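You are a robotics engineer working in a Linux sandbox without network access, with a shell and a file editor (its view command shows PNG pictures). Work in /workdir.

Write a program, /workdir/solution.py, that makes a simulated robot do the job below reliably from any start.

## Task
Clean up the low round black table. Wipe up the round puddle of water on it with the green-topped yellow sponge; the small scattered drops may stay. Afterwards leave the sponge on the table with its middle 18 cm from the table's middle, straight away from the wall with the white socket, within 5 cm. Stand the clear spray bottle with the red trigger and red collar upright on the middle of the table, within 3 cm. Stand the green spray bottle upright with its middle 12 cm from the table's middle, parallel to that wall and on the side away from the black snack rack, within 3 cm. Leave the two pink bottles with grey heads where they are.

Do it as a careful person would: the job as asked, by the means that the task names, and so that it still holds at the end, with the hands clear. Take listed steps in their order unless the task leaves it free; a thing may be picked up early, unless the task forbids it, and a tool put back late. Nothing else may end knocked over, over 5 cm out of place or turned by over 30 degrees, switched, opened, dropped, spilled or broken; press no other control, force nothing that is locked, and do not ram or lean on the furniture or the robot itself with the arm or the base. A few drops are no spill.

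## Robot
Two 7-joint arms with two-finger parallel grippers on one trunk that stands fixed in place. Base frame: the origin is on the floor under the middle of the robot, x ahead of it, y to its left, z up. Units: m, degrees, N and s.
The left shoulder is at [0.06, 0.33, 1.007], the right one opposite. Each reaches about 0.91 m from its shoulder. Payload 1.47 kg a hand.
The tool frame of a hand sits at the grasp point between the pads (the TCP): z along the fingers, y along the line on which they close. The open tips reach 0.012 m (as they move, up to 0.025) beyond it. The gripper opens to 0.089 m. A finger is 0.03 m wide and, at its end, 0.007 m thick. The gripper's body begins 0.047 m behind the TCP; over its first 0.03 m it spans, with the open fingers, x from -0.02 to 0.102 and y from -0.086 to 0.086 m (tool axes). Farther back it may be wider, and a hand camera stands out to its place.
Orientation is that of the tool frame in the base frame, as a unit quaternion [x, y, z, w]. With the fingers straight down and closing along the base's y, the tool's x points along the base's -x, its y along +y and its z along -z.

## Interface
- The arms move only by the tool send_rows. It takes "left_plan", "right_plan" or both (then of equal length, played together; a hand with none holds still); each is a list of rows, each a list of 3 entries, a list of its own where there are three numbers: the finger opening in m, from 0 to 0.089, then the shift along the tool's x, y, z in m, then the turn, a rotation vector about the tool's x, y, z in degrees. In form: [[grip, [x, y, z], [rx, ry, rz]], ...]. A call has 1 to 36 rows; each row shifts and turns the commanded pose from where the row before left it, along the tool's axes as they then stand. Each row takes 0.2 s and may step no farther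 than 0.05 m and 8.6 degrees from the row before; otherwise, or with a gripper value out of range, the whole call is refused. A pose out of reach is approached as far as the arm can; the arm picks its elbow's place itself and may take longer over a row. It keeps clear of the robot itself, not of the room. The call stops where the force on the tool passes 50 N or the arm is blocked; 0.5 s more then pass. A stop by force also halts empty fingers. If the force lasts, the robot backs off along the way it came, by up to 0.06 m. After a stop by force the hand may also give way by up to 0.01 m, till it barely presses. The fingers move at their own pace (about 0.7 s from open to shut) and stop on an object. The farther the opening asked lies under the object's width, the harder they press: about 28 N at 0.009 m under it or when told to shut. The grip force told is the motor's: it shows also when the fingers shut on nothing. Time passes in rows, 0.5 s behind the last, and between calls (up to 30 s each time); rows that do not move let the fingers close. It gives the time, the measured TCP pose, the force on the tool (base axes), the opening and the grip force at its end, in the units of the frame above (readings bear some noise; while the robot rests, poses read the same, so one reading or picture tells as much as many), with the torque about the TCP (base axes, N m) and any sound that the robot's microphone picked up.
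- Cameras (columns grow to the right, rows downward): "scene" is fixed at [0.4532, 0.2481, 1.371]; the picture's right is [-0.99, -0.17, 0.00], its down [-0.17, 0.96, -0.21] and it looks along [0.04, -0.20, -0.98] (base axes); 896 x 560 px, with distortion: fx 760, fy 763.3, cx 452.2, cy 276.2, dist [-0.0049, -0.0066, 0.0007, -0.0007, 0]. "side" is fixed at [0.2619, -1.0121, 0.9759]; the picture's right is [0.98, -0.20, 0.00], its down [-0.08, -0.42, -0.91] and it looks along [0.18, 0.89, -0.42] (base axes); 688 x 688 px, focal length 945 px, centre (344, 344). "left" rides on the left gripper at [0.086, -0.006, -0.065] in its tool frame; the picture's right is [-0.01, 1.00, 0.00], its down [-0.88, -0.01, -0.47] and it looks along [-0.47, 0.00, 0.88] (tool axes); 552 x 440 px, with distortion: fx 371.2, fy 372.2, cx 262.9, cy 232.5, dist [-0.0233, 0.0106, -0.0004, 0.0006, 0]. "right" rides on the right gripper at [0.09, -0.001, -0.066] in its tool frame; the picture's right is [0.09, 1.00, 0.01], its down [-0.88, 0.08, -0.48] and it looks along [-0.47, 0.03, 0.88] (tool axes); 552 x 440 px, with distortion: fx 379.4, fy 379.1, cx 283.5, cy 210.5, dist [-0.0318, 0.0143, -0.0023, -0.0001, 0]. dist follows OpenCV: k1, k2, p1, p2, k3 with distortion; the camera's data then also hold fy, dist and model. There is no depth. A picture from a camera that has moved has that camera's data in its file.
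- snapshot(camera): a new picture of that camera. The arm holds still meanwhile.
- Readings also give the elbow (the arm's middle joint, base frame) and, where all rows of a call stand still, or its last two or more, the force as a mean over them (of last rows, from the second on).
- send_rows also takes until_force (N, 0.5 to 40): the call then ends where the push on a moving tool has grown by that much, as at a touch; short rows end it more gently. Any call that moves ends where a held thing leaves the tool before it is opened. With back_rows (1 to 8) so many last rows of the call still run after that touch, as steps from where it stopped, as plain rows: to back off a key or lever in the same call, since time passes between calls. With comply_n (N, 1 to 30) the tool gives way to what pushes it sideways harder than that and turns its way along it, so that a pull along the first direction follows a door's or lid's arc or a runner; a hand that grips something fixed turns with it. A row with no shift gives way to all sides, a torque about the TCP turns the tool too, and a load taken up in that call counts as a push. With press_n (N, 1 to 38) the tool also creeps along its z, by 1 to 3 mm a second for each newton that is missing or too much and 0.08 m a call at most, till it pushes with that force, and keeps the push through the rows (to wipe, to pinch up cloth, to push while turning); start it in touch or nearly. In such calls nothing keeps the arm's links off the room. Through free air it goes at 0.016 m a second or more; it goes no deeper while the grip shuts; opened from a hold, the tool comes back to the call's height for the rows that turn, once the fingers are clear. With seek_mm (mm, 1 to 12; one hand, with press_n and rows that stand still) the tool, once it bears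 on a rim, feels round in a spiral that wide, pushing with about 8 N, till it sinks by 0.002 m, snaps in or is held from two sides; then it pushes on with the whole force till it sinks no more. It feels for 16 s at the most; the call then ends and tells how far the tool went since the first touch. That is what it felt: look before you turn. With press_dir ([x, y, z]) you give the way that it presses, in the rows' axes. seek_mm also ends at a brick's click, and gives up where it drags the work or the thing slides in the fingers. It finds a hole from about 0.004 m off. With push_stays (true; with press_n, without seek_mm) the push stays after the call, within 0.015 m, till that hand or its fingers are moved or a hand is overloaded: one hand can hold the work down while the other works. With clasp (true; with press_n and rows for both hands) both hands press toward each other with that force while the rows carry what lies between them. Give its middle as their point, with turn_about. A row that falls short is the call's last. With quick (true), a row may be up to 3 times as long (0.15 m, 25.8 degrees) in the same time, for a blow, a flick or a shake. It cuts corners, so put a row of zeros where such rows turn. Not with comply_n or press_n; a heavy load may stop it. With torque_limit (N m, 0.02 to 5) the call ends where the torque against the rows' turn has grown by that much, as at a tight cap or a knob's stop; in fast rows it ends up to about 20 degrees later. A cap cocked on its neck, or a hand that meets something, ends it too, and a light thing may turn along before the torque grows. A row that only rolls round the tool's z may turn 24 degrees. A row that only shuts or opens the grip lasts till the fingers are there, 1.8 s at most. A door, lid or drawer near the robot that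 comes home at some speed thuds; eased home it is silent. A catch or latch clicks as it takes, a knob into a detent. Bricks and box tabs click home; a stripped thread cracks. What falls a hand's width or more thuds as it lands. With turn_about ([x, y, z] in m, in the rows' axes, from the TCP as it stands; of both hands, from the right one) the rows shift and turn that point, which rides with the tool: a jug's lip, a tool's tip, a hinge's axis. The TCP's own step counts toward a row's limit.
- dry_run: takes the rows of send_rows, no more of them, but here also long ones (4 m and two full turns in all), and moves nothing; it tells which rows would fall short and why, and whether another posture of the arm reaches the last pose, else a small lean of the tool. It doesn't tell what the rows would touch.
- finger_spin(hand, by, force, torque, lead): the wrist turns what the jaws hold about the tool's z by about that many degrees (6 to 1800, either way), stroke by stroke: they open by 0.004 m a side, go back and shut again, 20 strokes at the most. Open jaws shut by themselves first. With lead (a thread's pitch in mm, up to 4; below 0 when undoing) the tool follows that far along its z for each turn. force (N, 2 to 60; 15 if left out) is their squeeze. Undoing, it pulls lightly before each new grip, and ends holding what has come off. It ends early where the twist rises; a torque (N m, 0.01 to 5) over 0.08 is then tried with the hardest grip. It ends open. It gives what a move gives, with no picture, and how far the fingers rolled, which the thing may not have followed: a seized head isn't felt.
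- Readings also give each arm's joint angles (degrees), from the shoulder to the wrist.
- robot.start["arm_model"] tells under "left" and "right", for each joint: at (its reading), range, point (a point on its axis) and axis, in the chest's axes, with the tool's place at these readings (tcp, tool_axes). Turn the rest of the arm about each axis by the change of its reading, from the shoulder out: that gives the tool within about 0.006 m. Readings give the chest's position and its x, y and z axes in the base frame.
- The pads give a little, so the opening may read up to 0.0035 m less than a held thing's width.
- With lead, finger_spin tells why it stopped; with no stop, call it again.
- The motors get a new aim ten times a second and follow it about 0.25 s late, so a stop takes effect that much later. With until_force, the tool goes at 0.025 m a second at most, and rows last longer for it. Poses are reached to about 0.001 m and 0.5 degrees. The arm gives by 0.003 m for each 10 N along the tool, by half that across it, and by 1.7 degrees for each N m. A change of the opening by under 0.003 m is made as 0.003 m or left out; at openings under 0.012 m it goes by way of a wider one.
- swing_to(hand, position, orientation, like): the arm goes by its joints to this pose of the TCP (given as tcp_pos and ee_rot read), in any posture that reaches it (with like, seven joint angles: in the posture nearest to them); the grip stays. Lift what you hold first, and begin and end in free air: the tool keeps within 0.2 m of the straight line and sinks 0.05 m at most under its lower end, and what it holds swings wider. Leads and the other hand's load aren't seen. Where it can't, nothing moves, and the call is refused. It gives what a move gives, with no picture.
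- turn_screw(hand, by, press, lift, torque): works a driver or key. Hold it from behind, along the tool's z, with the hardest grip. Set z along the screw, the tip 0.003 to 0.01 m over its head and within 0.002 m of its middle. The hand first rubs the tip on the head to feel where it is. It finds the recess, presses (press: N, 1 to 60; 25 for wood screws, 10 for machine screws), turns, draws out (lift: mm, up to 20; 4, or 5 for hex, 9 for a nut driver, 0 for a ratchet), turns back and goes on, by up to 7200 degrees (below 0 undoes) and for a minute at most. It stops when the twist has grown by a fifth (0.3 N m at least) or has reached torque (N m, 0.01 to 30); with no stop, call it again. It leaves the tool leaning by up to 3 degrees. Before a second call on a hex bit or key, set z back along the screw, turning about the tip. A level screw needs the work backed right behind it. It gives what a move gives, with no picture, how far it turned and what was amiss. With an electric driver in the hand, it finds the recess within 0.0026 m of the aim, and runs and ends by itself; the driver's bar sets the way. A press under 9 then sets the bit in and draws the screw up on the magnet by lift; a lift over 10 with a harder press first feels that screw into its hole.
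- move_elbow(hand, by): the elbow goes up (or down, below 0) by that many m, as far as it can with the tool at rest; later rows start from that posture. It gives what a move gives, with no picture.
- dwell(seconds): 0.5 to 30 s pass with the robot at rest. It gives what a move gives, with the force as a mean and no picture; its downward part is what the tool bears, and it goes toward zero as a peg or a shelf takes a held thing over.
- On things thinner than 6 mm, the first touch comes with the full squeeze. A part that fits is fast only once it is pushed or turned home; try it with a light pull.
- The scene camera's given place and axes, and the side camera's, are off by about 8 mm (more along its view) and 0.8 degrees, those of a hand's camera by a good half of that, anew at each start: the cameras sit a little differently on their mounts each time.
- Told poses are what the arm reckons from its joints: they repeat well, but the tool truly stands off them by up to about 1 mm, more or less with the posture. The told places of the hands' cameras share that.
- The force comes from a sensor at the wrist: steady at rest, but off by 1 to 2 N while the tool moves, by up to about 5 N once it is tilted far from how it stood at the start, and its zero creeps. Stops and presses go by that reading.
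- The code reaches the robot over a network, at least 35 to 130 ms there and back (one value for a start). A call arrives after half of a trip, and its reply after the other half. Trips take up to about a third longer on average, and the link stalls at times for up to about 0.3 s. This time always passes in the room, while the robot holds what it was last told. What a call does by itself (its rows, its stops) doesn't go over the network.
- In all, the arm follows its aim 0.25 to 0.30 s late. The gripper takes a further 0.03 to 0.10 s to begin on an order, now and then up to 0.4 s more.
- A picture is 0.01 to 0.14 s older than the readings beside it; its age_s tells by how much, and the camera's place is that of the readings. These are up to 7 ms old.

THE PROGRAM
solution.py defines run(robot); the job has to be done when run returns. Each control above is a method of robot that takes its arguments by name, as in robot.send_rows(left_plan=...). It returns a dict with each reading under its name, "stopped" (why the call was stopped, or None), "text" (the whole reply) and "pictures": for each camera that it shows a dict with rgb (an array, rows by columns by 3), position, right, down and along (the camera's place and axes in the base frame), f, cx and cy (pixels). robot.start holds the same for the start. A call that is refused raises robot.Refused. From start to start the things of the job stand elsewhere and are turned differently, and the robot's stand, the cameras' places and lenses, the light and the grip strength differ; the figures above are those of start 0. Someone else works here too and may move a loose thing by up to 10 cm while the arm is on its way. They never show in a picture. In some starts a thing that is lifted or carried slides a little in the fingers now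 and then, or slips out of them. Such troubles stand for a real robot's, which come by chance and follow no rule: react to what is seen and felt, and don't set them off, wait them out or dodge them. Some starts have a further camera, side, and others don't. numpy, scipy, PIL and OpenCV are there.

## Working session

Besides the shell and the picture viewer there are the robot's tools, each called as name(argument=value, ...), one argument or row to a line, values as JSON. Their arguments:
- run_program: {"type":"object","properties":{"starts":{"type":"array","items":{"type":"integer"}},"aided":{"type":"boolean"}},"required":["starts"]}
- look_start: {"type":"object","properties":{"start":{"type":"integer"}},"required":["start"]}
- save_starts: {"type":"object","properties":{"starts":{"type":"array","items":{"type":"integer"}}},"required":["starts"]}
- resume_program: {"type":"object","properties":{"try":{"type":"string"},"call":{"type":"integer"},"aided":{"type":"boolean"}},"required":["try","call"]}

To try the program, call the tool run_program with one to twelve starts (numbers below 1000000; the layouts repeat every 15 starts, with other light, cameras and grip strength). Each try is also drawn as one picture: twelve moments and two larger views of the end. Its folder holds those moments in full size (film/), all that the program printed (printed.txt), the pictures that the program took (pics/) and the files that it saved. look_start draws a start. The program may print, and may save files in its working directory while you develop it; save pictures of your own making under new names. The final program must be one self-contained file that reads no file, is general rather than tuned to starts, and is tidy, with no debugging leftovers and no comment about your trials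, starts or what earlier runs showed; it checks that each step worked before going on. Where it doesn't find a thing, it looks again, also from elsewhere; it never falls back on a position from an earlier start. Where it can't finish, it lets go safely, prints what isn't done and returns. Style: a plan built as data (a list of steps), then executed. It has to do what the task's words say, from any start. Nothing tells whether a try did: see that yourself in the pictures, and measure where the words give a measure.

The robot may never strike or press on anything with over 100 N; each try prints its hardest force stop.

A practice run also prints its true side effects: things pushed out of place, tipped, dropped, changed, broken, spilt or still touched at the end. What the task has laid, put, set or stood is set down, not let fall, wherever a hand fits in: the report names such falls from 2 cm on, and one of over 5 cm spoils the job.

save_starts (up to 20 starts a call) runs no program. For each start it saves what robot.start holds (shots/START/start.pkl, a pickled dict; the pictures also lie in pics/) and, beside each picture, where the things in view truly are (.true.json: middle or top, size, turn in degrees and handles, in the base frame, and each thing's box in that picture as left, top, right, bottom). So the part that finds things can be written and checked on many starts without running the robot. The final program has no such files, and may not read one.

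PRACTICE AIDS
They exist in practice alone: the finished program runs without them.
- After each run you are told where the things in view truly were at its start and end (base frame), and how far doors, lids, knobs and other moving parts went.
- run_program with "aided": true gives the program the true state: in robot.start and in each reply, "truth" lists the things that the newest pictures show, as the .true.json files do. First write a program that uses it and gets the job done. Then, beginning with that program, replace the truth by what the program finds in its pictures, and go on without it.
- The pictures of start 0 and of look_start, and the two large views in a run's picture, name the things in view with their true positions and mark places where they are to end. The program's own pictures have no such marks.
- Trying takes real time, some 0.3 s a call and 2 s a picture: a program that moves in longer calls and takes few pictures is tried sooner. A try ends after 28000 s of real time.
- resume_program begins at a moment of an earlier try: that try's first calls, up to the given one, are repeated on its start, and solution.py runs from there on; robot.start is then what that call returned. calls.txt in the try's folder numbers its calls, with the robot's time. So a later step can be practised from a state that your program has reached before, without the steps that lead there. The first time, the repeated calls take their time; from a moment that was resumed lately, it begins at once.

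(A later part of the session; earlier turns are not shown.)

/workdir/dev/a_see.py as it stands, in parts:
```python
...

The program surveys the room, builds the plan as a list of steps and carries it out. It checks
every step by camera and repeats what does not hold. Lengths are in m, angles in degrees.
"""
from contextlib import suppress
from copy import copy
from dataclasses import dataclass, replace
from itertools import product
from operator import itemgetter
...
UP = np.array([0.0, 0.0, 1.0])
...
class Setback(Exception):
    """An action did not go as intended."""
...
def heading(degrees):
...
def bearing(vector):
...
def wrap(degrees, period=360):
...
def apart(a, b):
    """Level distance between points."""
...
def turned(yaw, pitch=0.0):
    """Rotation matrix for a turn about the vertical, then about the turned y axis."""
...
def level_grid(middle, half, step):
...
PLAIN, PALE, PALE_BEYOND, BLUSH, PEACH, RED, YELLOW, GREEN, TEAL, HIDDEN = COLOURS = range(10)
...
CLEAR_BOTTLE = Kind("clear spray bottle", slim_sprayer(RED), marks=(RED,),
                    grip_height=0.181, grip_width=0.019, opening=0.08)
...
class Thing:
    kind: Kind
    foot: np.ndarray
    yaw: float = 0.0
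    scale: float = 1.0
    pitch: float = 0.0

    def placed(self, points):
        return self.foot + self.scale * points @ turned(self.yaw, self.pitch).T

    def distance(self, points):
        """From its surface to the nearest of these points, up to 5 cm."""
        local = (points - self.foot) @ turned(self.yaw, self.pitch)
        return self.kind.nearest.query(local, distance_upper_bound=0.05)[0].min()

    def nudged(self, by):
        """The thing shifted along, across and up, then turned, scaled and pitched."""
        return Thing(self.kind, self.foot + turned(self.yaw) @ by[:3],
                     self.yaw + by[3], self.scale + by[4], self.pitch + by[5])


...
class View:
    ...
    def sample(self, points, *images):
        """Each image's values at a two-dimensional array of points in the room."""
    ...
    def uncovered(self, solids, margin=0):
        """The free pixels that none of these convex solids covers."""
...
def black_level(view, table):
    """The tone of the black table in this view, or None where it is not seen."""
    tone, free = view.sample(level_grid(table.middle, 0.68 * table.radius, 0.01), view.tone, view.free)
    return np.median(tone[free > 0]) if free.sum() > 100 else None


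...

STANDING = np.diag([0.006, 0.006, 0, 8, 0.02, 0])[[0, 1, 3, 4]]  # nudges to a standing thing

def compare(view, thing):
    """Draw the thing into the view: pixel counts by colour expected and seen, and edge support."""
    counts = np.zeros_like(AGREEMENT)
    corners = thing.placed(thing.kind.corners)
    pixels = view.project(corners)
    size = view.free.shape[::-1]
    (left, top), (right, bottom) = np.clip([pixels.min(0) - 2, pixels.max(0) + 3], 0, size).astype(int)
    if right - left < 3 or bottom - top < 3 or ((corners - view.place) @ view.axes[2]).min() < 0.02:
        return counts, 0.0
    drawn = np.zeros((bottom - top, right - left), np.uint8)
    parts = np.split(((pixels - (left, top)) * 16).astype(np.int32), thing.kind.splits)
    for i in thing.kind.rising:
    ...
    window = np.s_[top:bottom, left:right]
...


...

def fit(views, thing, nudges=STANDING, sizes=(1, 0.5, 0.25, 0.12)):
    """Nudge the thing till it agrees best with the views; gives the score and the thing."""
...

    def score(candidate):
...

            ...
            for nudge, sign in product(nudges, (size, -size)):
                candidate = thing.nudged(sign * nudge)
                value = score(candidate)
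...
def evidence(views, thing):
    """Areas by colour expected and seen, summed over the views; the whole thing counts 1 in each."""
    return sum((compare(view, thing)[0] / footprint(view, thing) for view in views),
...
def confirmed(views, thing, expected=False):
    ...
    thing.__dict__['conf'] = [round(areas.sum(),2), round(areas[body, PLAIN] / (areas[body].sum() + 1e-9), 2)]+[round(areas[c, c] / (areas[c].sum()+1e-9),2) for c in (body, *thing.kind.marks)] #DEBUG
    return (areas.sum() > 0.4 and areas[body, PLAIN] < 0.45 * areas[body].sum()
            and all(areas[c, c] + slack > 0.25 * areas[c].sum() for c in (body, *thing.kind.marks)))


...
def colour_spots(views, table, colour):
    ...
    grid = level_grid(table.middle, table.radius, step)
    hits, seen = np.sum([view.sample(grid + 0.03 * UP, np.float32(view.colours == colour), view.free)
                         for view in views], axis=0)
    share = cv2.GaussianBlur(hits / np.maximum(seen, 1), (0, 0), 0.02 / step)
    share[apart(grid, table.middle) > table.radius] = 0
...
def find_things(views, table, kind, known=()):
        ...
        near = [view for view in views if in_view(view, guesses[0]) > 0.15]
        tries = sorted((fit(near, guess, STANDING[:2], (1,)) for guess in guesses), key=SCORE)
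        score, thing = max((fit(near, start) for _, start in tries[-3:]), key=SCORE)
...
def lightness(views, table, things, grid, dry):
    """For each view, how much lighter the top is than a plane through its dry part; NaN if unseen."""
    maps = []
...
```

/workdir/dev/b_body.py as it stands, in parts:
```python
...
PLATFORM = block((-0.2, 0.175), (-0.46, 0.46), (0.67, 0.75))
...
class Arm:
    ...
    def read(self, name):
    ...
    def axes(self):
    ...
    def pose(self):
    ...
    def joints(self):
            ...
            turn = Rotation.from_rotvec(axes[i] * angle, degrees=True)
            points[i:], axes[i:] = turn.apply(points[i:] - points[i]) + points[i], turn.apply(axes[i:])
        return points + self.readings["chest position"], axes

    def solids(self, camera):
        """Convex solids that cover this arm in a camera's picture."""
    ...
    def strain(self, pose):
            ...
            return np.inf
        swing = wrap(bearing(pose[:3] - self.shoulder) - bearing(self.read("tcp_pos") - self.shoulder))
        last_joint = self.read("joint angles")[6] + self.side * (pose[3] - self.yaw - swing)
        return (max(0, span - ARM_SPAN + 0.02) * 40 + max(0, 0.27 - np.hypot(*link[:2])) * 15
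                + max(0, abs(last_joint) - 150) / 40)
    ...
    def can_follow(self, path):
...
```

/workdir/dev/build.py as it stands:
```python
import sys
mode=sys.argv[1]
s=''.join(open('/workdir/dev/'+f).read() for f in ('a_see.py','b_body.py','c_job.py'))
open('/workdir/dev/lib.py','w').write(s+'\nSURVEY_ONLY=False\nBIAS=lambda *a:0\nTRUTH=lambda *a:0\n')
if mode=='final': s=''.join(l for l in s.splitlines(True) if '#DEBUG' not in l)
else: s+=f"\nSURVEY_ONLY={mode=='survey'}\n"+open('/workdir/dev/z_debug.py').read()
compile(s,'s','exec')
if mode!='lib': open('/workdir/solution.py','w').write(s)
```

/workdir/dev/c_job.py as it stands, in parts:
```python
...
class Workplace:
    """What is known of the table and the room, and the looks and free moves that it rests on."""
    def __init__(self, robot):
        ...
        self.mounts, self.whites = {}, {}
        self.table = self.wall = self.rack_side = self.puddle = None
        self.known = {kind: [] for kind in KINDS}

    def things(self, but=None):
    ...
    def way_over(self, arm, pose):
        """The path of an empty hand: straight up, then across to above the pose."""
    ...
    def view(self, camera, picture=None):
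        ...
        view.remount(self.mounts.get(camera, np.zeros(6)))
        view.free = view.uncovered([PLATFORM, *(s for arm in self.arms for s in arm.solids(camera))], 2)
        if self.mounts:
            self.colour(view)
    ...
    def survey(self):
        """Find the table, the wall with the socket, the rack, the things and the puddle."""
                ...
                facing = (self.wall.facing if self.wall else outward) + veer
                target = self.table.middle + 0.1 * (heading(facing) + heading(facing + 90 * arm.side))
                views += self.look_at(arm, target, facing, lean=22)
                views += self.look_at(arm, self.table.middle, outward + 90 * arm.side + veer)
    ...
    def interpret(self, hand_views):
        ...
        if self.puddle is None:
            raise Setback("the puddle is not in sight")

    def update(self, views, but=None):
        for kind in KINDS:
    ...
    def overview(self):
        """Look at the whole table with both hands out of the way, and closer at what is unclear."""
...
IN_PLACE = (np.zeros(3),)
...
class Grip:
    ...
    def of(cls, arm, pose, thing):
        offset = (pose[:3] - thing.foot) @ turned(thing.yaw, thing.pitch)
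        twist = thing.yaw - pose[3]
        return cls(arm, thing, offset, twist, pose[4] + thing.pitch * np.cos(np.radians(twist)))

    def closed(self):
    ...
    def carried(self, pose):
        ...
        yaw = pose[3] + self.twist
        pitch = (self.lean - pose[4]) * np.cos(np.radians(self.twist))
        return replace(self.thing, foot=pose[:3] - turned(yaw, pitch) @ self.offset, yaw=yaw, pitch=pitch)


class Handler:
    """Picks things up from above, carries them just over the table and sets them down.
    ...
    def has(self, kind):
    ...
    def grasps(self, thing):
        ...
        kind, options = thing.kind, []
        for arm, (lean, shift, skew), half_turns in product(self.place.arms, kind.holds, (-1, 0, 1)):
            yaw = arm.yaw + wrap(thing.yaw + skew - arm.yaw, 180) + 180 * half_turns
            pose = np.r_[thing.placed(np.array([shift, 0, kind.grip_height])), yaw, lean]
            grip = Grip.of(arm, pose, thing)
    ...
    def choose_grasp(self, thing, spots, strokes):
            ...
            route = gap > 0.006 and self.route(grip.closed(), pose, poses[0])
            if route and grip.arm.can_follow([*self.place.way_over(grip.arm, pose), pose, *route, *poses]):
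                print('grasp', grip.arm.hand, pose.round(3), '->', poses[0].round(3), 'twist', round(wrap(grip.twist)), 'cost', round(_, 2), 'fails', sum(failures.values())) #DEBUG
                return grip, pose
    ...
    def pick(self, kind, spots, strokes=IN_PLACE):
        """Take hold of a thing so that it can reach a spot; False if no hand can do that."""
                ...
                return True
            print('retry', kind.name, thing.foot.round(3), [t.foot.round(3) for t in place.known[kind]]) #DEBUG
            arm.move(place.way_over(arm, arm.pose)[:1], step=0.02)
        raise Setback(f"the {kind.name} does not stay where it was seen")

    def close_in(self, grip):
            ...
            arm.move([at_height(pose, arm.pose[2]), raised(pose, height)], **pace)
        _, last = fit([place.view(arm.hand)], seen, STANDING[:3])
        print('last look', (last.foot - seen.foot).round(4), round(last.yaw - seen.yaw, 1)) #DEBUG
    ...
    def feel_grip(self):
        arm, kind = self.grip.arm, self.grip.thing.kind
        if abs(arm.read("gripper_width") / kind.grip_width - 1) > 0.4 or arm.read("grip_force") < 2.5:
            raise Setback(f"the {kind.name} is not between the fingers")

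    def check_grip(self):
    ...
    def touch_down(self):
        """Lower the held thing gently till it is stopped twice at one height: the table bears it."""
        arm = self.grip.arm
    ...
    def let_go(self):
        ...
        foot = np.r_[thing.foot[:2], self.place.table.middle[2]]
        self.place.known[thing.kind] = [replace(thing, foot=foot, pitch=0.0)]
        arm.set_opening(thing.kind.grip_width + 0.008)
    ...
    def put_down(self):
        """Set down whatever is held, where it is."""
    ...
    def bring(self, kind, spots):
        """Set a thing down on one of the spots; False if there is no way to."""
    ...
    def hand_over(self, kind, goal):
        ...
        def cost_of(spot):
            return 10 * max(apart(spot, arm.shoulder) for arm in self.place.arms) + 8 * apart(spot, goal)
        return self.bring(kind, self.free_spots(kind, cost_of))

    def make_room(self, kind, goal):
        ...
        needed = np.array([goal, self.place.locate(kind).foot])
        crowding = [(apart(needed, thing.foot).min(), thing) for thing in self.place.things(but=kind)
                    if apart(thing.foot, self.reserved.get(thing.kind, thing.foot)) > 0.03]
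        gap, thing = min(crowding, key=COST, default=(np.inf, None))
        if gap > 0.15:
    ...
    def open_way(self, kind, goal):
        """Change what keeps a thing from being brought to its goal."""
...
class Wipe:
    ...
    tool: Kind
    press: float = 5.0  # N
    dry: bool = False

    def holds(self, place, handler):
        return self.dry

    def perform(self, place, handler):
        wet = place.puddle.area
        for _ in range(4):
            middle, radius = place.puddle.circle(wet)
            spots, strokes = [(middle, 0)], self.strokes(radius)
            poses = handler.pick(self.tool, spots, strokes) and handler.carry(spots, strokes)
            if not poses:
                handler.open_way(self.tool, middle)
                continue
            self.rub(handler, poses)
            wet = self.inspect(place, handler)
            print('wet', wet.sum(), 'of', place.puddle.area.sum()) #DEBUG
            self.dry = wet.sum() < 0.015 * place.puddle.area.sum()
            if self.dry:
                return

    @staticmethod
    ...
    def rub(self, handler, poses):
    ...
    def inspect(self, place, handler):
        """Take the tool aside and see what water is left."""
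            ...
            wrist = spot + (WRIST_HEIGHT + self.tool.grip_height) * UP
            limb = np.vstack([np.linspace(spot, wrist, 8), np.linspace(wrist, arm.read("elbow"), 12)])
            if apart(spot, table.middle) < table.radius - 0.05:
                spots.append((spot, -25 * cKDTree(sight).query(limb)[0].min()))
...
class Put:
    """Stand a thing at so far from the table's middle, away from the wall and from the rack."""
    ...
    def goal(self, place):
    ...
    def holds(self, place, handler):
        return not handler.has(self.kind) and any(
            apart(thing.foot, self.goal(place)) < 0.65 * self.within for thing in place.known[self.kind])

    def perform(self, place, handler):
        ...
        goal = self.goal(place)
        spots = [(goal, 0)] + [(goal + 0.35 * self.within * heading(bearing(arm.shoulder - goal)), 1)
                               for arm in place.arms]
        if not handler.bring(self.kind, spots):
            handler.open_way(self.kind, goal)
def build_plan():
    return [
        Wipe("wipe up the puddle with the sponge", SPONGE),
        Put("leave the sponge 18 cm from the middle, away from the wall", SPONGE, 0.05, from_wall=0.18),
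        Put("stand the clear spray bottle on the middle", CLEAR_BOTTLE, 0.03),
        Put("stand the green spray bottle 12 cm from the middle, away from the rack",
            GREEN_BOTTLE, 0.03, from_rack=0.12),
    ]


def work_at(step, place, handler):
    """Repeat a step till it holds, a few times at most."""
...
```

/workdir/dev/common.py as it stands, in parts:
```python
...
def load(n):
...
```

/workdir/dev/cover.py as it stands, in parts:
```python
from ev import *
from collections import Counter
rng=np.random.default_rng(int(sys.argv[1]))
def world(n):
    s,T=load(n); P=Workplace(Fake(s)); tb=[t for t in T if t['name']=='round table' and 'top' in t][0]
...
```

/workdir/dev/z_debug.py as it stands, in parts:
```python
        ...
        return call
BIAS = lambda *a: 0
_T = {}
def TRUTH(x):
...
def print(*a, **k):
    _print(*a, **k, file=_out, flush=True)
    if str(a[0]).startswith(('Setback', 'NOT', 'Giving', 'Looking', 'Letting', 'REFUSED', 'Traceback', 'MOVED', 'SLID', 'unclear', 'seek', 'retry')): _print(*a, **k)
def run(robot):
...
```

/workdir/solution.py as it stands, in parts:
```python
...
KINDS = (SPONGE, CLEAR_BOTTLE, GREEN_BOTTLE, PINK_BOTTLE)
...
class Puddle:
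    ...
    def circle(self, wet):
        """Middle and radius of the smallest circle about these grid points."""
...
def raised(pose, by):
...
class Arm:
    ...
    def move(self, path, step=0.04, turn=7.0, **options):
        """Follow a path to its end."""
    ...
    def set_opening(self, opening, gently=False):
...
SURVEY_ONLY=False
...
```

```bash
cd /workdir/runs && ls 009_start20116 | head -20; cut -c1-200 009_start20116/trace.txt | sed -n 1,200p | grep '^  #' | cut -c1-150 | sed -n 10,62p
```

```text
calls.txt
film
film.png
log.pkl
pics
printed.txt
solution.py
trace.txt
  #25 t37.7 r n20 [ 0.363 -0.505  0.626] F [0.1, 0.1, 0.2] w 0.0888 0.0 j [ -32   35   -1  147  -14   -2 -124] 
  #28 t54.7 r n16 [ 0.527 -0.204  0.592] F [-0.3, -0.2, 0.1] w 0.0847 0.0 j [-26  73  44 128  30 -46 -69] 
  #31 t58.5 r n12 [ 0.529 -0.205  0.386] F [-0.2, -0.1, 0.2] w 0.0847 0.2 j [-17 107  33  91  12 -41 -65] 
  #34 t63.2 r n16 [ 0.528 -0.203  0.324] F [-0.3, 0.1, 0.3] w 0.0847 0.0 j [-10 118  30  74   6 -35 -56] 
  #36 t66.3 r n9 [ 0.528 -0.203  0.324] F [-0.4, -0.2, 1.9] w 0.0636 2.4 j [-10 118  30  74   6 -35 -56] 
  #37 t68.5 r n3 [ 0.528 -0.203  0.326] F [-1.7, -0.2, 4.0] w 0.0511 5.5 j [-10 118  30  74   6 -36 -56] 
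  #38 t70.5 r n7 [ 0.529 -0.204  0.364] F [-0.2, 0.2, -0.3] w 0.0507 4.6 j [-12 109  29  86   8 -40 -56] 
  #42 t74.8 r n13 [ 0.407 -0.134  0.365] F [0.1, 0.0, 0.2] w 0.0503 4.2 j [-15 105  21 102 -19 -31 -70] 
  #44 t79.7 r n29 [ 0.407 -0.135  0.328] F [-0.2, -0.1, 1.7] w 0.0507 5.9 j [-16 112  22  92 -22 -28 -70] ['stopped in row 21 (right hand): the force 
  #45 t81.0 r n10 [ 0.406 -0.134  0.327] F [0.1, -0.4, 2.3] w 0.0507 5.3 j [-16 113  22  92 -22 -28 -70] ['stopped in row 4 (right hand): the force on
  #46 t87.0 r n27 [ 0.419 -0.101  0.325] F [-1.3, 2.2, 4.6] w 0.0511 5.9 j [ -9 114  24  87 -19 -26 -67] 
  #47 t89.1 r n7 [ 0.42  -0.103  0.363] F [-0.1, -0.2, -0.3] w 0.0503 4.8 j [ -8 105  22  97 -17 -30 -66] 
  #51 t93.5 r n15 [ 0.55  -0.213  0.365] F [-0.1, 0.1, 0.0] w 0.0503 4.3 j [-28 107  29  79 -30  -3 -72] 
  #56 t98.0 r n15 [ 0.451 -0.077  0.365] F [0.1, -0.1, -0.1] w 0.0503 4.8 j [ -3 105  23  91 -17 -26 -61] 
  #58 t103.0 r n29 [ 0.451 -0.077  0.328] F [0.1, -0.5, 1.4] w 0.0507 4.7 j [ -4 113  24  81 -20 -22 -61] ['stopped in row 21 (right hand): the force 
  #59 t104.2 r n10 [ 0.451 -0.077  0.327] F [-0.3, -0.4, 2.6] w 0.0507 6.0 j [ -4 113  24  80 -20 -22 -61] ['stopped in row 3 (right hand): the force 
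  #60 t105.6 r n3 [ 0.45  -0.078  0.327] F [0.0, -0.1, 0.3] w 0.0681 0.6 j [ -4 113  24  80 -20 -22 -61] 
  #61 t107.0 r n3 [ 0.45  -0.078  0.327] F [-0.1, 0.1, 0.3] w 0.0851 0.0 j [ -4 113  24  80 -20 -22 -61] 
  #62 t108.9 r n6 [ 0.45  -0.078  0.377] F [0.0, 0.1, 0.2] w 0.0851 0.0 j [ -3 102  22  94 -18 -26 -59] 
  #63 t111.1 r n8 [ 0.45  -0.077  0.592] F [-0.1, 0.2, 0.0] w 0.0851 0.0 j [ -4  60  24 133 -10 -28 -51] 
  #67 t116.4 r n13 [ 0.691 -0.166  0.592] F [-0.5, 0.0, -0.1] w 0.0799 0.1 j [  5  83  26  88  30 -50 -36] 
  #70 t119.0 r n6 [ 0.69  -0.163  0.532] F [-0.5, -0.1, 0.1] w 0.0799 0.0 j [  8  93  24  77  25 -48 -34] 
  #73 t123.7 r n16 [ 0.69  -0.163  0.472] F [-0.4, -0.3, 0.0] w 0.0799 0.1 j [ 12 107  23  58  26 -43 -34] 
  #75 t127.7 r n9 [ 0.69  -0.163  0.473] F [-0.5, -0.3, 0.0] w 0.0233 0.0 j [ 12 107  23  58  26 -43 -34] 
  #76 t129.1 r n3 [ 0.69  -0.163  0.473] F [-0.5, -0.4, 0.1] w 0.017 28.1 j [ 12 107  23  58  26 -43 -34] 
  #77 t131.3 r n8 [ 0.69  -0.163  0.513] F [-0.5, -0.4, -1.0] w 0.017 28.4 j [  9  98  24  72  26 -47 -34] 
  #81 t136.6 r n20 [0.564 0.059 0.513] F [-0.2, -0.3, -0.8] w 0.017 28.3 j [ 14  95  26  85 -10 -40 -35] 
  #83 t142.0 r n29 [0.564 0.058 0.473] F [-0.4, -0.1, 0.0] w 0.017 27.9 j [ 15 104  27  75 -13 -38 -34] ['stopped in row 23 (right hand): the force on
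  #84 t143.1 r n9 [0.563 0.058 0.473] F [-0.4, -0.3, 0.6] w 0.017 28.2 j [ 15 104  27  75 -13 -38 -34] ['stopped in row 2 (right hand): the force on t
  #85 t144.5 r n3 [0.563 0.058 0.473] F [-0.5, -0.2, 0.2] w 0.0266 0.2 j [ 15 104  27  75 -13 -38 -34] 
  #86 t146.1 r n3 [0.564 0.058 0.473] F [-0.3, -0.2, 0.3] w 0.0795 0.2 j [ 15 104  26  75 -13 -38 -34] 
  #87 t148.1 r n7 [0.563 0.058 0.523] F [-0.4, -0.2, 0.2] w 0.0795 0.1 j [ 14  93  26  88  -9 -41 -34] 
  #88 t149.6 r n4 [0.563 0.057 0.591] F [-0.3, -0.2, -0.1] w 0.0795 0.0 j [ 13  80  26 101  -4 -43 -34] 
  #dry right hand would fall short: row 3, 4, 5, 6 (row 3: the arm would meet the robot's body; short by 0.112 m and 30.0 degrees; another posture of 
  #dry right hand would fall short: row 3, 4, 5, 6, 7 (row 3: the arm would meet the robot's body; short by 0.112 m and 30.0 degrees; another posture 
  #dry right hand would fall short: row 3 (row 3: the arm would meet the robot's body; short by 0.092 m and 38.0 degrees; another posture of the arm r
  #dry right hand would fall short: row 3 (row 3: the arm would meet the robot's body; short by 0.092 m and 38.0 degrees; another posture of the arm r
  #96 t157.2 r n14 [0.302 0.036 0.593] F [0.1, 0.0, 0.5] w 0.0795 0.0 j [-34  95  46 122 -67  16 -65] 
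  #99 t159.7 r n6 [0.302 0.035 0.535] F [0.1, 0.1, 0.6] w 0.0795 0.0 j [-32 103  43 114 -66  15 -71] 
  #102 t164.1 r n15 [0.303 0.035 0.476] F [-0.1, 0.1, 0.5] w 0.0795 0.1 j [-28 109  41 106 -58  14 -83] 
  #104 t167.9 r n9 [0.303 0.035 0.476] F [0.0, 0.1, 0.6] w 0.0289 0.0 j [-28 110  41 105 -58  14 -83] 
  #105 t169.3 r n3 [0.303 0.035 0.476] F [-0.1, -0.2, 0.7] w 0.0248 28.4 j [-28 110  41 105 -58  14 -83] 
  #106 t171.5 r n8 [0.303 0.035 0.516] F [0.0, -0.1, -0.6] w 0.0248 27.8 j [-28 103  41 112 -58  12 -78] 
  #110 t177.6 r n24 [0.477 0.138 0.514] F [-0.5, -0.3, -0.8] w 0.0248 28.1 j [ 42 110  48  56  34 -60 -54] 
  #112 t182.5 r n28 [0.478 0.139 0.476] F [-0.5, -0.4, -0.5] w 0.0248 28.0 j [ 57 118  34  31  53 -47 -54] ['stopped in row 21 (right hand): the force
  #113 t183.6 r n9 [0.478 0.139 0.476] F [-0.5, -0.5, 1.2] w 0.0248 28.5 j [ 57 117  34  32  52 -48 -53] ['stopped in row 3 (right hand): the force on
  #114 t185.1 r n3 [0.478 0.139 0.476] F [-0.5, -0.3, 0.0] w 0.0329 0.2 j [ 55 116  35  36  49 -48 -51] 
  #115 t186.7 r n3 [0.478 0.139 0.476] F [-0.5, -0.3, 0.1] w 0.0803 0.0 j [ 55 116  35  36  49 -48 -51] 
  #116 t188.5 r n6 [0.478 0.139 0.525] F [-0.7, -0.2, -0.1] w 0.0803 0.0 j [ 46 103  36  61  44 -58 -46] 
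  #117 t189.9 r n4 [0.478 0.139 0.592] F [-0.5, -0.1, 0.0] w 0.0803 0.1 j [ 39  91  40  78  44 -64 -47] 
  #121 t195.6 r n20 [ 0.363 -0.505  0.631] F [-0.1, 0.2, 0.1] w 0.0803 0.1 j [-26  34   1 147  24  -2 -66] 
```

```bash
cd /workdir/dev && cp a_see.py a_see.v1 && cp b_body.py b_body.v1 && cp c_job.py c_job.v1 && python3 - <<'E'
import re
def sub(f, pairs):
    s=open(f).read()
    for a,b in pairs:
        assert s.count(a)==1,(f,a,s.count(a))
        s=s.replace(a,b)
    open(f,'w').write(s)
sub('a_see.py',[
('''    scale: float = 1.0
    pitch: float = 0.0
''','''    scale: float = 1.0
'''),
('points @ turned(self.yaw, self.pitch).T','points @ turned(self.yaw).T'),
('@ turned(self.yaw, self.pitch)\n','@ turned(self.yaw)\n'),
('''    def nudged(self, by):
        """The thing shifted along, across and up, then turned, scaled and pitched."""
        return Thing(self.kind, self.foot + turned(self.yaw) @ by[:3],
                     self.yaw + by[3], self.scale + by[4], self.pitch + by[5])
''','''    def nudged(self, along, across, turn, growth):
        return Thing(self.kind, self.foot + turned(self.yaw) @ [along, across, 0],
                     self.yaw + turn, self.scale + growth)
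'''),
('STANDING = np.diag([0.006, 0.006, 0, 8, 0.02, 0])[[0, 1, 3, 4]]  # nudges to a standing thing','NUDGES = np.diag([0.006, 0.006, 8, 0.02])  # steps of a fit: along, across, turn, growth'),
('nudges=STANDING','nudges=NUDGES'),
('thing.nudged(sign * nudge)','thing.nudged(*(sign * nudge))'),
('STANDING[:2]','NUDGES[:2]'),
('from contextlib import suppress\n','from collections import Counter\nfrom contextlib import suppress\n'),
])
sub('c_job.py',[
('STANDING[:3]','NUDGES[:3]'),
('''        offset = (pose[:3] - thing.foot) @ turned(thing.yaw, thing.pitch)
        twist = thing.yaw - pose[3]
        return cls(arm, thing, offset, twist, pose[4] + thing.pitch * np.cos(np.radians(twist)))
''','''        offset = (pose[:3] - thing.foot) @ turned(thing.yaw)
        return cls(arm, thing, offset, thing.yaw - pose[3], pose[4])
'''),
('''        pitch = (self.lean - pose[4]) * np.cos(np.radians(self.twist))
        return replace(self.thing, foot=pose[:3] - turned(yaw, pitch) @ self.offset, yaw=yaw, pitch=pitch)
''','''        return replace(self.thing, foot=pose[:3] - turned(yaw) @ self.offset, yaw=yaw)
'''),
('replace(thing, foot=foot, pitch=0.0)','replace(thing, foot=foot)'),
])
E
python3 build.py lib; awk 'length>100 && !/#DEBUG/ {print FILENAME": "FNR": "length}' a_see.py b_body.py c_job.py; python3 --version; python3 -m pyflakes --version; python3 -m pycodestyle --version
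python3 - <<'E'
import pickle,glob,numpy as np
for d in sorted(glob.glob('/workdir/runs/00[679]_*')):
    log=pickle.load(open(d+'/log.pkl','rb'))
    T0={t['name']:t for t in log[0][2]['truth']}
    first=[r for n,k,r in log if n=='snapshot' and k['camera']=='scene'][1]
    out=[]
    for t in first['truth']:
        c=[x for x in log[0][2]['truth'] if x['name']==t['name'] and 'centre' in x]
        if c and 'centre' in t: out.append(round(min(np.linalg.norm(np.subtract(x['centre'],t['centre'])) for x in c),3))
    print(d[-14:],max(out))
E
```

```text
a_see.py: 410: 103
a_see.py: 499: 103
a_see.py: 550: 101
a_see.py: 573: 101
a_see.py: 633: 102
b_body.py: 88: 103
b_body.py: 113: 103
c_job.py: 56: 104
c_job.py: 105: 102
c_job.py: 253: 101
c_job.py: 307: 107
c_job.py: 363: 102
c_job.py: 389: 101
c_job.py: 441: 105
c_job.py: 447: 101
c_job.py: 517: 102
c_job.py: 551: 105
c_job.py: 559: 101
c_job.py: 568: 104
Python 3.13.15
uns/006_start1 0.0
uns/007_start0 0.0
uns/007_start2 0.0
uns/007_start3 0.0
uns/007_start4 0.0
uns/007_start5 0.0
uns/007_start6 0.0
uns/007_start7 0.0
009_start20116 0.0
009_start31207 0.0
009_start45318 0.0
009_start52229 0.0
python3.13: No module named pyflakes
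python3.13: No module named pycodestyle
```

```bash
cd /workdir/dev && cat > edit.py <<'E'
def sub(f, pairs):
    f='/workdir/dev/'+f
    s=open(f).read()
    for a,b in pairs:
        assert s.count(a)==1,(f,a,s.count(a))
        s=s.replace(a,b)
    open(f,'w').write(s)
E
python3 - <<'E'
from edit import sub
sub('a_see.py',[
('''    tone, free = view.sample(level_grid(table.middle, 0.68 * table.radius, 0.01), view.tone, view.free)
''','''    grid = level_grid(table.middle, 0.68 * table.radius, 0.01)
    tone, free = view.sample(grid, view.tone, view.free)
'''),
('''    size = view.free.shape[::-1]
    (left, top), (right, bottom) = np.clip([pixels.min(0) - 2, pixels.max(0) + 3], 0, size).astype(int)
''','''    box = np.clip([pixels.min(0) - 2, pixels.max(0) + 3], 0, view.free.shape[::-1])
    (left, top), (right, bottom) = box.astype(int)
'''),
('"""Areas by colour expected and seen, summed over the views; the whole thing counts 1 in each."""','"""Areas by colour expected and seen, summed over the views; a whole thing counts 1 in each."""'),
('''    return (areas.sum() > 0.4 and areas[body, PLAIN] < 0.45 * areas[body].sum()
            and all(areas[c, c] + slack > 0.25 * areas[c].sum() for c in (body, *thing.kind.marks)))
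''','''    shown = all(areas[c, c] + slack > 0.25 * areas[c].sum() for c in (body, *thing.kind.marks))
    return shown and areas.sum() > 0.4 and areas[body, PLAIN] < 0.45 * areas[body].sum()
'''),
('''    hits, seen = np.sum([view.sample(grid + 0.03 * UP, np.float32(view.colours == colour), view.free)
                         for view in views], axis=0)
''','''    hits, seen = np.sum([v.sample(grid + 0.03 * UP, np.float32(v.colours == colour), v.free)
                         for v in views], axis=0)
'''),
('"""For each view, how much lighter the top is than a plane through its dry part; NaN if unseen."""','"""How much lighter the top looks than a plane through its dry part; masked where unseen."""'),
])
sub('b_body.py',[
('''            points[i:], axes[i:] = turn.apply(points[i:] - points[i]) + points[i], turn.apply(axes[i:])
''','''            points[i:] = turn.apply(points[i:] - points[i]) + points[i]
            axes[i:] = turn.apply(axes[i:])
'''),
('''        swing = wrap(bearing(pose[:3] - self.shoulder) - bearing(self.read("tcp_pos") - self.shoulder))
        last_joint = self.read("joint angles")[6] + self.side * (pose[3] - self.yaw - swing)
''','''        swing = bearing(pose[:3] - self.shoulder) - bearing(self.read("tcp_pos") - self.shoulder)
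        last_joint = self.read("joint angles")[6] + self.side * (pose[3] - self.yaw - wrap(swing))
'''),
])
sub('c_job.py',[
('''        view.free = view.uncovered([PLATFORM, *(s for arm in self.arms for s in arm.solids(camera))], 2)
''','''        limbs = [solid for arm in self.arms for solid in arm.solids(camera)]
        view.free = view.uncovered([PLATFORM, *limbs], 2)
'''),
('''                target = self.table.middle + 0.1 * (heading(facing) + heading(facing + 90 * arm.side))
''','''                target = self.table.middle + 0.14 * heading(facing + 45 * arm.side)
'''),
('''        for arm, (lean, shift, skew), half_turns in product(self.place.arms, kind.holds, (-1, 0, 1)):
            yaw = arm.yaw + wrap(thing.yaw + skew - arm.yaw, 180) + 180 * half_turns
''','''        for arm, (lean, shift, skew), flip in product(self.place.arms, kind.holds, (-180, 0, 180)):
            yaw = arm.yaw + wrap(thing.yaw + skew - arm.yaw, 180) + flip
'''),
('''            if route and grip.arm.can_follow([*self.place.way_over(grip.arm, pose), pose, *route, *poses]):
''','''            approach = [*self.place.way_over(grip.arm, pose), pose]
            if route and grip.arm.can_follow(approach + route + poses):
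'''),
('''        if abs(arm.read("gripper_width") / kind.grip_width - 1) > 0.4 or arm.read("grip_force") < 2.5:
''','''        misfit = abs(arm.read("gripper_width") / kind.grip_width - 1)
        if misfit > 0.4 or arm.read("grip_force") < 2.5:
'''),
('''            return 10 * max(apart(spot, arm.shoulder) for arm in self.place.arms) + 8 * apart(spot, goal)
''','''            reach = max(apart(spot, arm.shoulder) for arm in self.place.arms)
            return 10 * reach + 8 * apart(spot, goal)
'''),
('''        crowding = [(apart(needed, thing.foot).min(), thing) for thing in self.place.things(but=kind)
                    if apart''','''        crowding = [(apart(needed, thing.foot).min(), thing)
                    for thing in self.place.things(but=kind)
                    if apart'''),
('''            limb = np.vstack([np.linspace(spot, wrist, 8), np.linspace(wrist, arm.read("elbow"), 12)])
''','''            limb = np.r_[np.linspace(spot, wrist, 8), np.linspace(wrist, arm.read("elbow"), 12)]
'''),
('''        return not handler.has(self.kind) and any(
            apart(thing.foot, self.goal(place)) < 0.65 * self.within for thing in place.known[self.kind])
''','''        misses = [apart(thing.foot, self.goal(place)) for thing in place.known[self.kind]]
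        return not handler.has(self.kind) and min(misses, default=np.inf) < 0.65 * self.within
'''),
('''        spots = [(goal, 0)] + [(goal + 0.35 * self.within * heading(bearing(arm.shoulder - goal)), 1)
                               for arm in place.arms]
''','''        nearer = [0.35 * self.within * heading(bearing(arm.shoulder - goal)) for arm in place.arms]
        spots = [(goal, 0)] + [(goal + shift, 1) for shift in nearer]
'''),
('''        Put("leave the sponge 18 cm from the middle, away from the wall", SPONGE, 0.05, from_wall=0.18),
        Put("stand the clear spray bottle on the middle", CLEAR_BOTTLE, 0.03),
        Put("stand the green spray bottle 12 cm from the middle, away from the rack",
            GREEN_BOTTLE, 0.03, from_rack=0.12),
''','''        Put("leave the sponge 18 cm from the middle, away from the wall",
            SPONGE, within=0.05, from_wall=0.18),
        Put("stand the clear spray bottle on the middle", CLEAR_BOTTLE, within=0.03),
        Put("stand the green spray bottle 12 cm from the middle, away from the rack",
            GREEN_BOTTLE, within=0.03, from_rack=0.12),
'''),
])
s=open('c_job.py').read()
i=s.index('def work_at(')
s=s[:i]+'''def first_open(plan, place, handler):
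    return next((step for step in plan if not step.holds(place, handler)), None)


def execute(plan, place, handler):
    """Work at the first step that does not hold, till all are seen to hold with the hands clear."""
    handler.reserved = {step.kind: step.goal(place) for step in plan if isinstance(step, Put)}
    attempts = Counter()
    while step := first_open(plan, place, handler):
        attempts[step.title] += 1
        if attempts[step.title] > ATTEMPTS:
            raise Setback(f"'{step.title}' does not succeed")
        try:
            step.perform(place, handler)
            if first_open(plan, place, handler) is None:
                place.overview()
        except (Setback, place.robot.Refused) as setback:
            print(f"Setback in '{step.title}': {setback}.")
            with suppress(Setback, place.robot.Refused):
                handler.put_down()
                place.overview()


def run(robot):
    place = Workplace(robot)
    handler = Handler(place)
    plan = build_plan()
    globals()['PLACE'] = place #DEBUG
    try:
        place.survey()
        if SURVEY_ONLY: return #DEBUG
        PRELUDE(place, handler) #DEBUG
        execute(plan, place, handler)
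    except (Setback, robot.Refused) as setback:
        print(f"Giving up: {setback}.")
        with suppress(Setback, robot.Refused):
            handler.put_down()
    for step in plan:
        done = place.puddle is not None and step.holds(place, handler)
        print(f"{'Done' if done else 'NOT done'}: {step.title}.")
'''
s=s.replace('''the plan

@dataclass
class Wipe''','''the plan

ATTEMPTS = 10  # at one step


@dataclass
class Wipe''')
open('c_job.py','w').write(s)
sub('z_debug.py',[('BIAS = lambda *a: 0\n','BIAS = PRELUDE = lambda *a: 0\n')])
sub('build.py',[('BIAS=lambda','BIAS=PRELUDE=lambda')])
E
python3 build.py final; awk 'length>100 {print FILENAME": "FNR": "length}' ../solution.py; wc ../solution.py; grep -n 'print(' ../solution.py
```

```text
../solution.py: 1231: 101
 1458  7526 65766 ../solution.py
512:def footprint(view, thing):
519:    return compare(view, thing)[0].sum() / footprint(view, thing)
525:    weights = [1 / footprint(view, upright) for view in views]
549:    return sum((compare(view, thing)[0] / footprint(view, thing) for view in views),
960:                print(f"Looking again: {setback}.")
1261:                print(f"Letting go: {setback}.")
1439:            print(f"Setback in '{step.title}': {setback}.")
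1453:        print(f"Giving up: {setback}.")
1458:        print(f"{'Done' if done else 'NOT done'}: {step.title}.")
```

```bash
cd /workdir/dev && python3 - <<'E'
from edit import sub
sub('c_job.py',[
('"""Lower the held thing gently till it is stopped twice at one height: the table bears it."""','"""Lower the held thing gently till the table stops it twice at one height."""'),
('''        self.table = self.wall = self.rack_side = self.puddle = None
''','''        self.table = self.wall = self.rack_side = self.puddle = None
        self.wet = None  # what is left of the puddle's area
'''),
('''            raise Setback("the puddle is not in sight")
''','''            raise Setback("the puddle is not in sight")
        self.wet = self.puddle.area
'''),
('''@dataclass
class Wipe:''','''@dataclass(frozen=True)
class Wipe:'''),
('''@dataclass
class Put:''','''@dataclass(frozen=True)
class Put:'''),
('''    press: float = 5.0  # N
    dry: bool = False

    def holds(self, place, handler):
        return self.dry

    def perform(self, place, handler):
        wet = place.puddle.area
        for _ in range(4):
            middle, radius = place.puddle.circle(wet)
            spots, strokes = [(middle, 0)], self.strokes(radius)
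            poses = handler.pick(self.tool, spots, strokes) and handler.carry(spots, strokes)
            if not poses:
                handler.open_way(self.tool, middle)
                continue
            self.rub(handler, poses)
            wet = self.inspect(place, handler)
            print('wet', wet.sum(), 'of', place.puddle.area.sum()) #DEBUG
            self.dry = wet.sum() < 0.015 * place.puddle.area.sum()
            if self.dry:
                return
''','''    press: float  # N

    def holds(self, place, handler):
        return place.wet.sum() < 0.015 * place.puddle.area.sum()

    def perform(self, place, handler):
        middle, radius = place.puddle.circle(place.wet)
        spots, strokes = [(middle, 0)], self.strokes(radius)
        poses = handler.pick(self.tool, spots, strokes) and handler.carry(spots, strokes)
        if poses:
            self.rub(handler, poses)
            place.wet = self.inspect(place, handler)
            print('WET' if place.wet.any() else 'wet', place.wet.sum(), 'of', place.puddle.area.sum()) #DEBUG
        else:
            handler.open_way(self.tool, middle)
'''),
('''        Wipe("wipe up the puddle with the sponge", SPONGE),''','''        Wipe("wipe up the puddle with the sponge", SPONGE, press=5.0),'''),
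('''        attempts[step.title] += 1
        if attempts[step.title] > ATTEMPTS:''','''        attempts[step] += 1
        if attempts[step] > ATTEMPTS:'''),
('done = place.puddle is not None and','done = place.wet is not None and'),
('''            print('retry', kind.name, thing.foot.round(3), [t.foot.round(3) for t in place.known[kind]]) #DEBUG
''','''            print('retry', kind.name, thing.foot.round(3), [t.foot.round(3) for t in place.known[kind]]) #DEBUG
            print(f"Looking again: the {kind.name} or a neighbour is not where it was seen.")
'''),
])
sub('z_debug.py',[("'retry')","'retry', 'WET', 'TEST')")])
E
cat > y_drill.py <<'E'

# ---- drill: the robot rearranges the table itself, and the program is handed the stale places
def PRELUDE(place, handler):
    rng = np.random.default_rng(int(abs(place.robot.start['pictures']['scene']['position'][0]) * 1e6))
    puddle = place.puddle.circle(place.puddle.area)[0]
    stale = {}
    for kind in (GREEN_BOTTLE, CLEAR_BOTTLE, SPONGE):
        old = place.locate(kind)
        for _ in range(30):
            spot = old.foot + rng.uniform(0.03, 0.1) * heading(rng.uniform(0, 360))
            if apart(spot, place.table.middle) < 0.3 and apart(spot, puddle) > 0.09 and all(apart(spot, t.foot) > 0.1 for t in place.things(but=kind)):
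                if handler.bring(kind, [(spot, 0)]):
                    stale[kind] = old; print('TEST shifted', kind.name, (spot - old.foot)[:2].round(3)); break
    place.overview()
    locate = place.locate
    def stale_locate(kind):
        if kind in stale: place.known[kind] = [stale.pop(kind)]
        return locate(kind)
    place.locate = stale_locate
    for name in ('make_room', 'hand_over'):
        def wrapped(*a, f=getattr(handler, name), name=name):
            r = f(*a); print('TEST', name, a[0].name, r); return r
        setattr(handler, name, wrapped)
    # an empty hand midway: the thing is set down gently and the fingers shut above it
    todo = [KINDS[rng.integers(3)]]
    carry = handler.carry
    def emptied(spots, strokes=IN_PLACE):
        grip = handler.grip; arm = grip.arm
        if grip.thing.kind not in todo: return carry(spots, strokes)
        todo.clear()
        for share in (0.5, 0.3, 0.7, 0):
            if carry([(grip.thing.foot * (1 - share) + spots[0][0] * share, 0)]): break
        top = arm.pose; handler.touch_down(); o = arm.opening
        arm.set_opening(0.08); arm.move([raised(top, 0.01)], step=0.01); arm.set_opening(o)
        print('TEST empty hand', grip.thing.kind.name)
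        handler.check_grip()
    handler.carry = emptied
E
python3 build.py debug && cat y_drill.py >> ../solution.py && python3 -m py_compile ../solution.py
```

```text
(no output)
```

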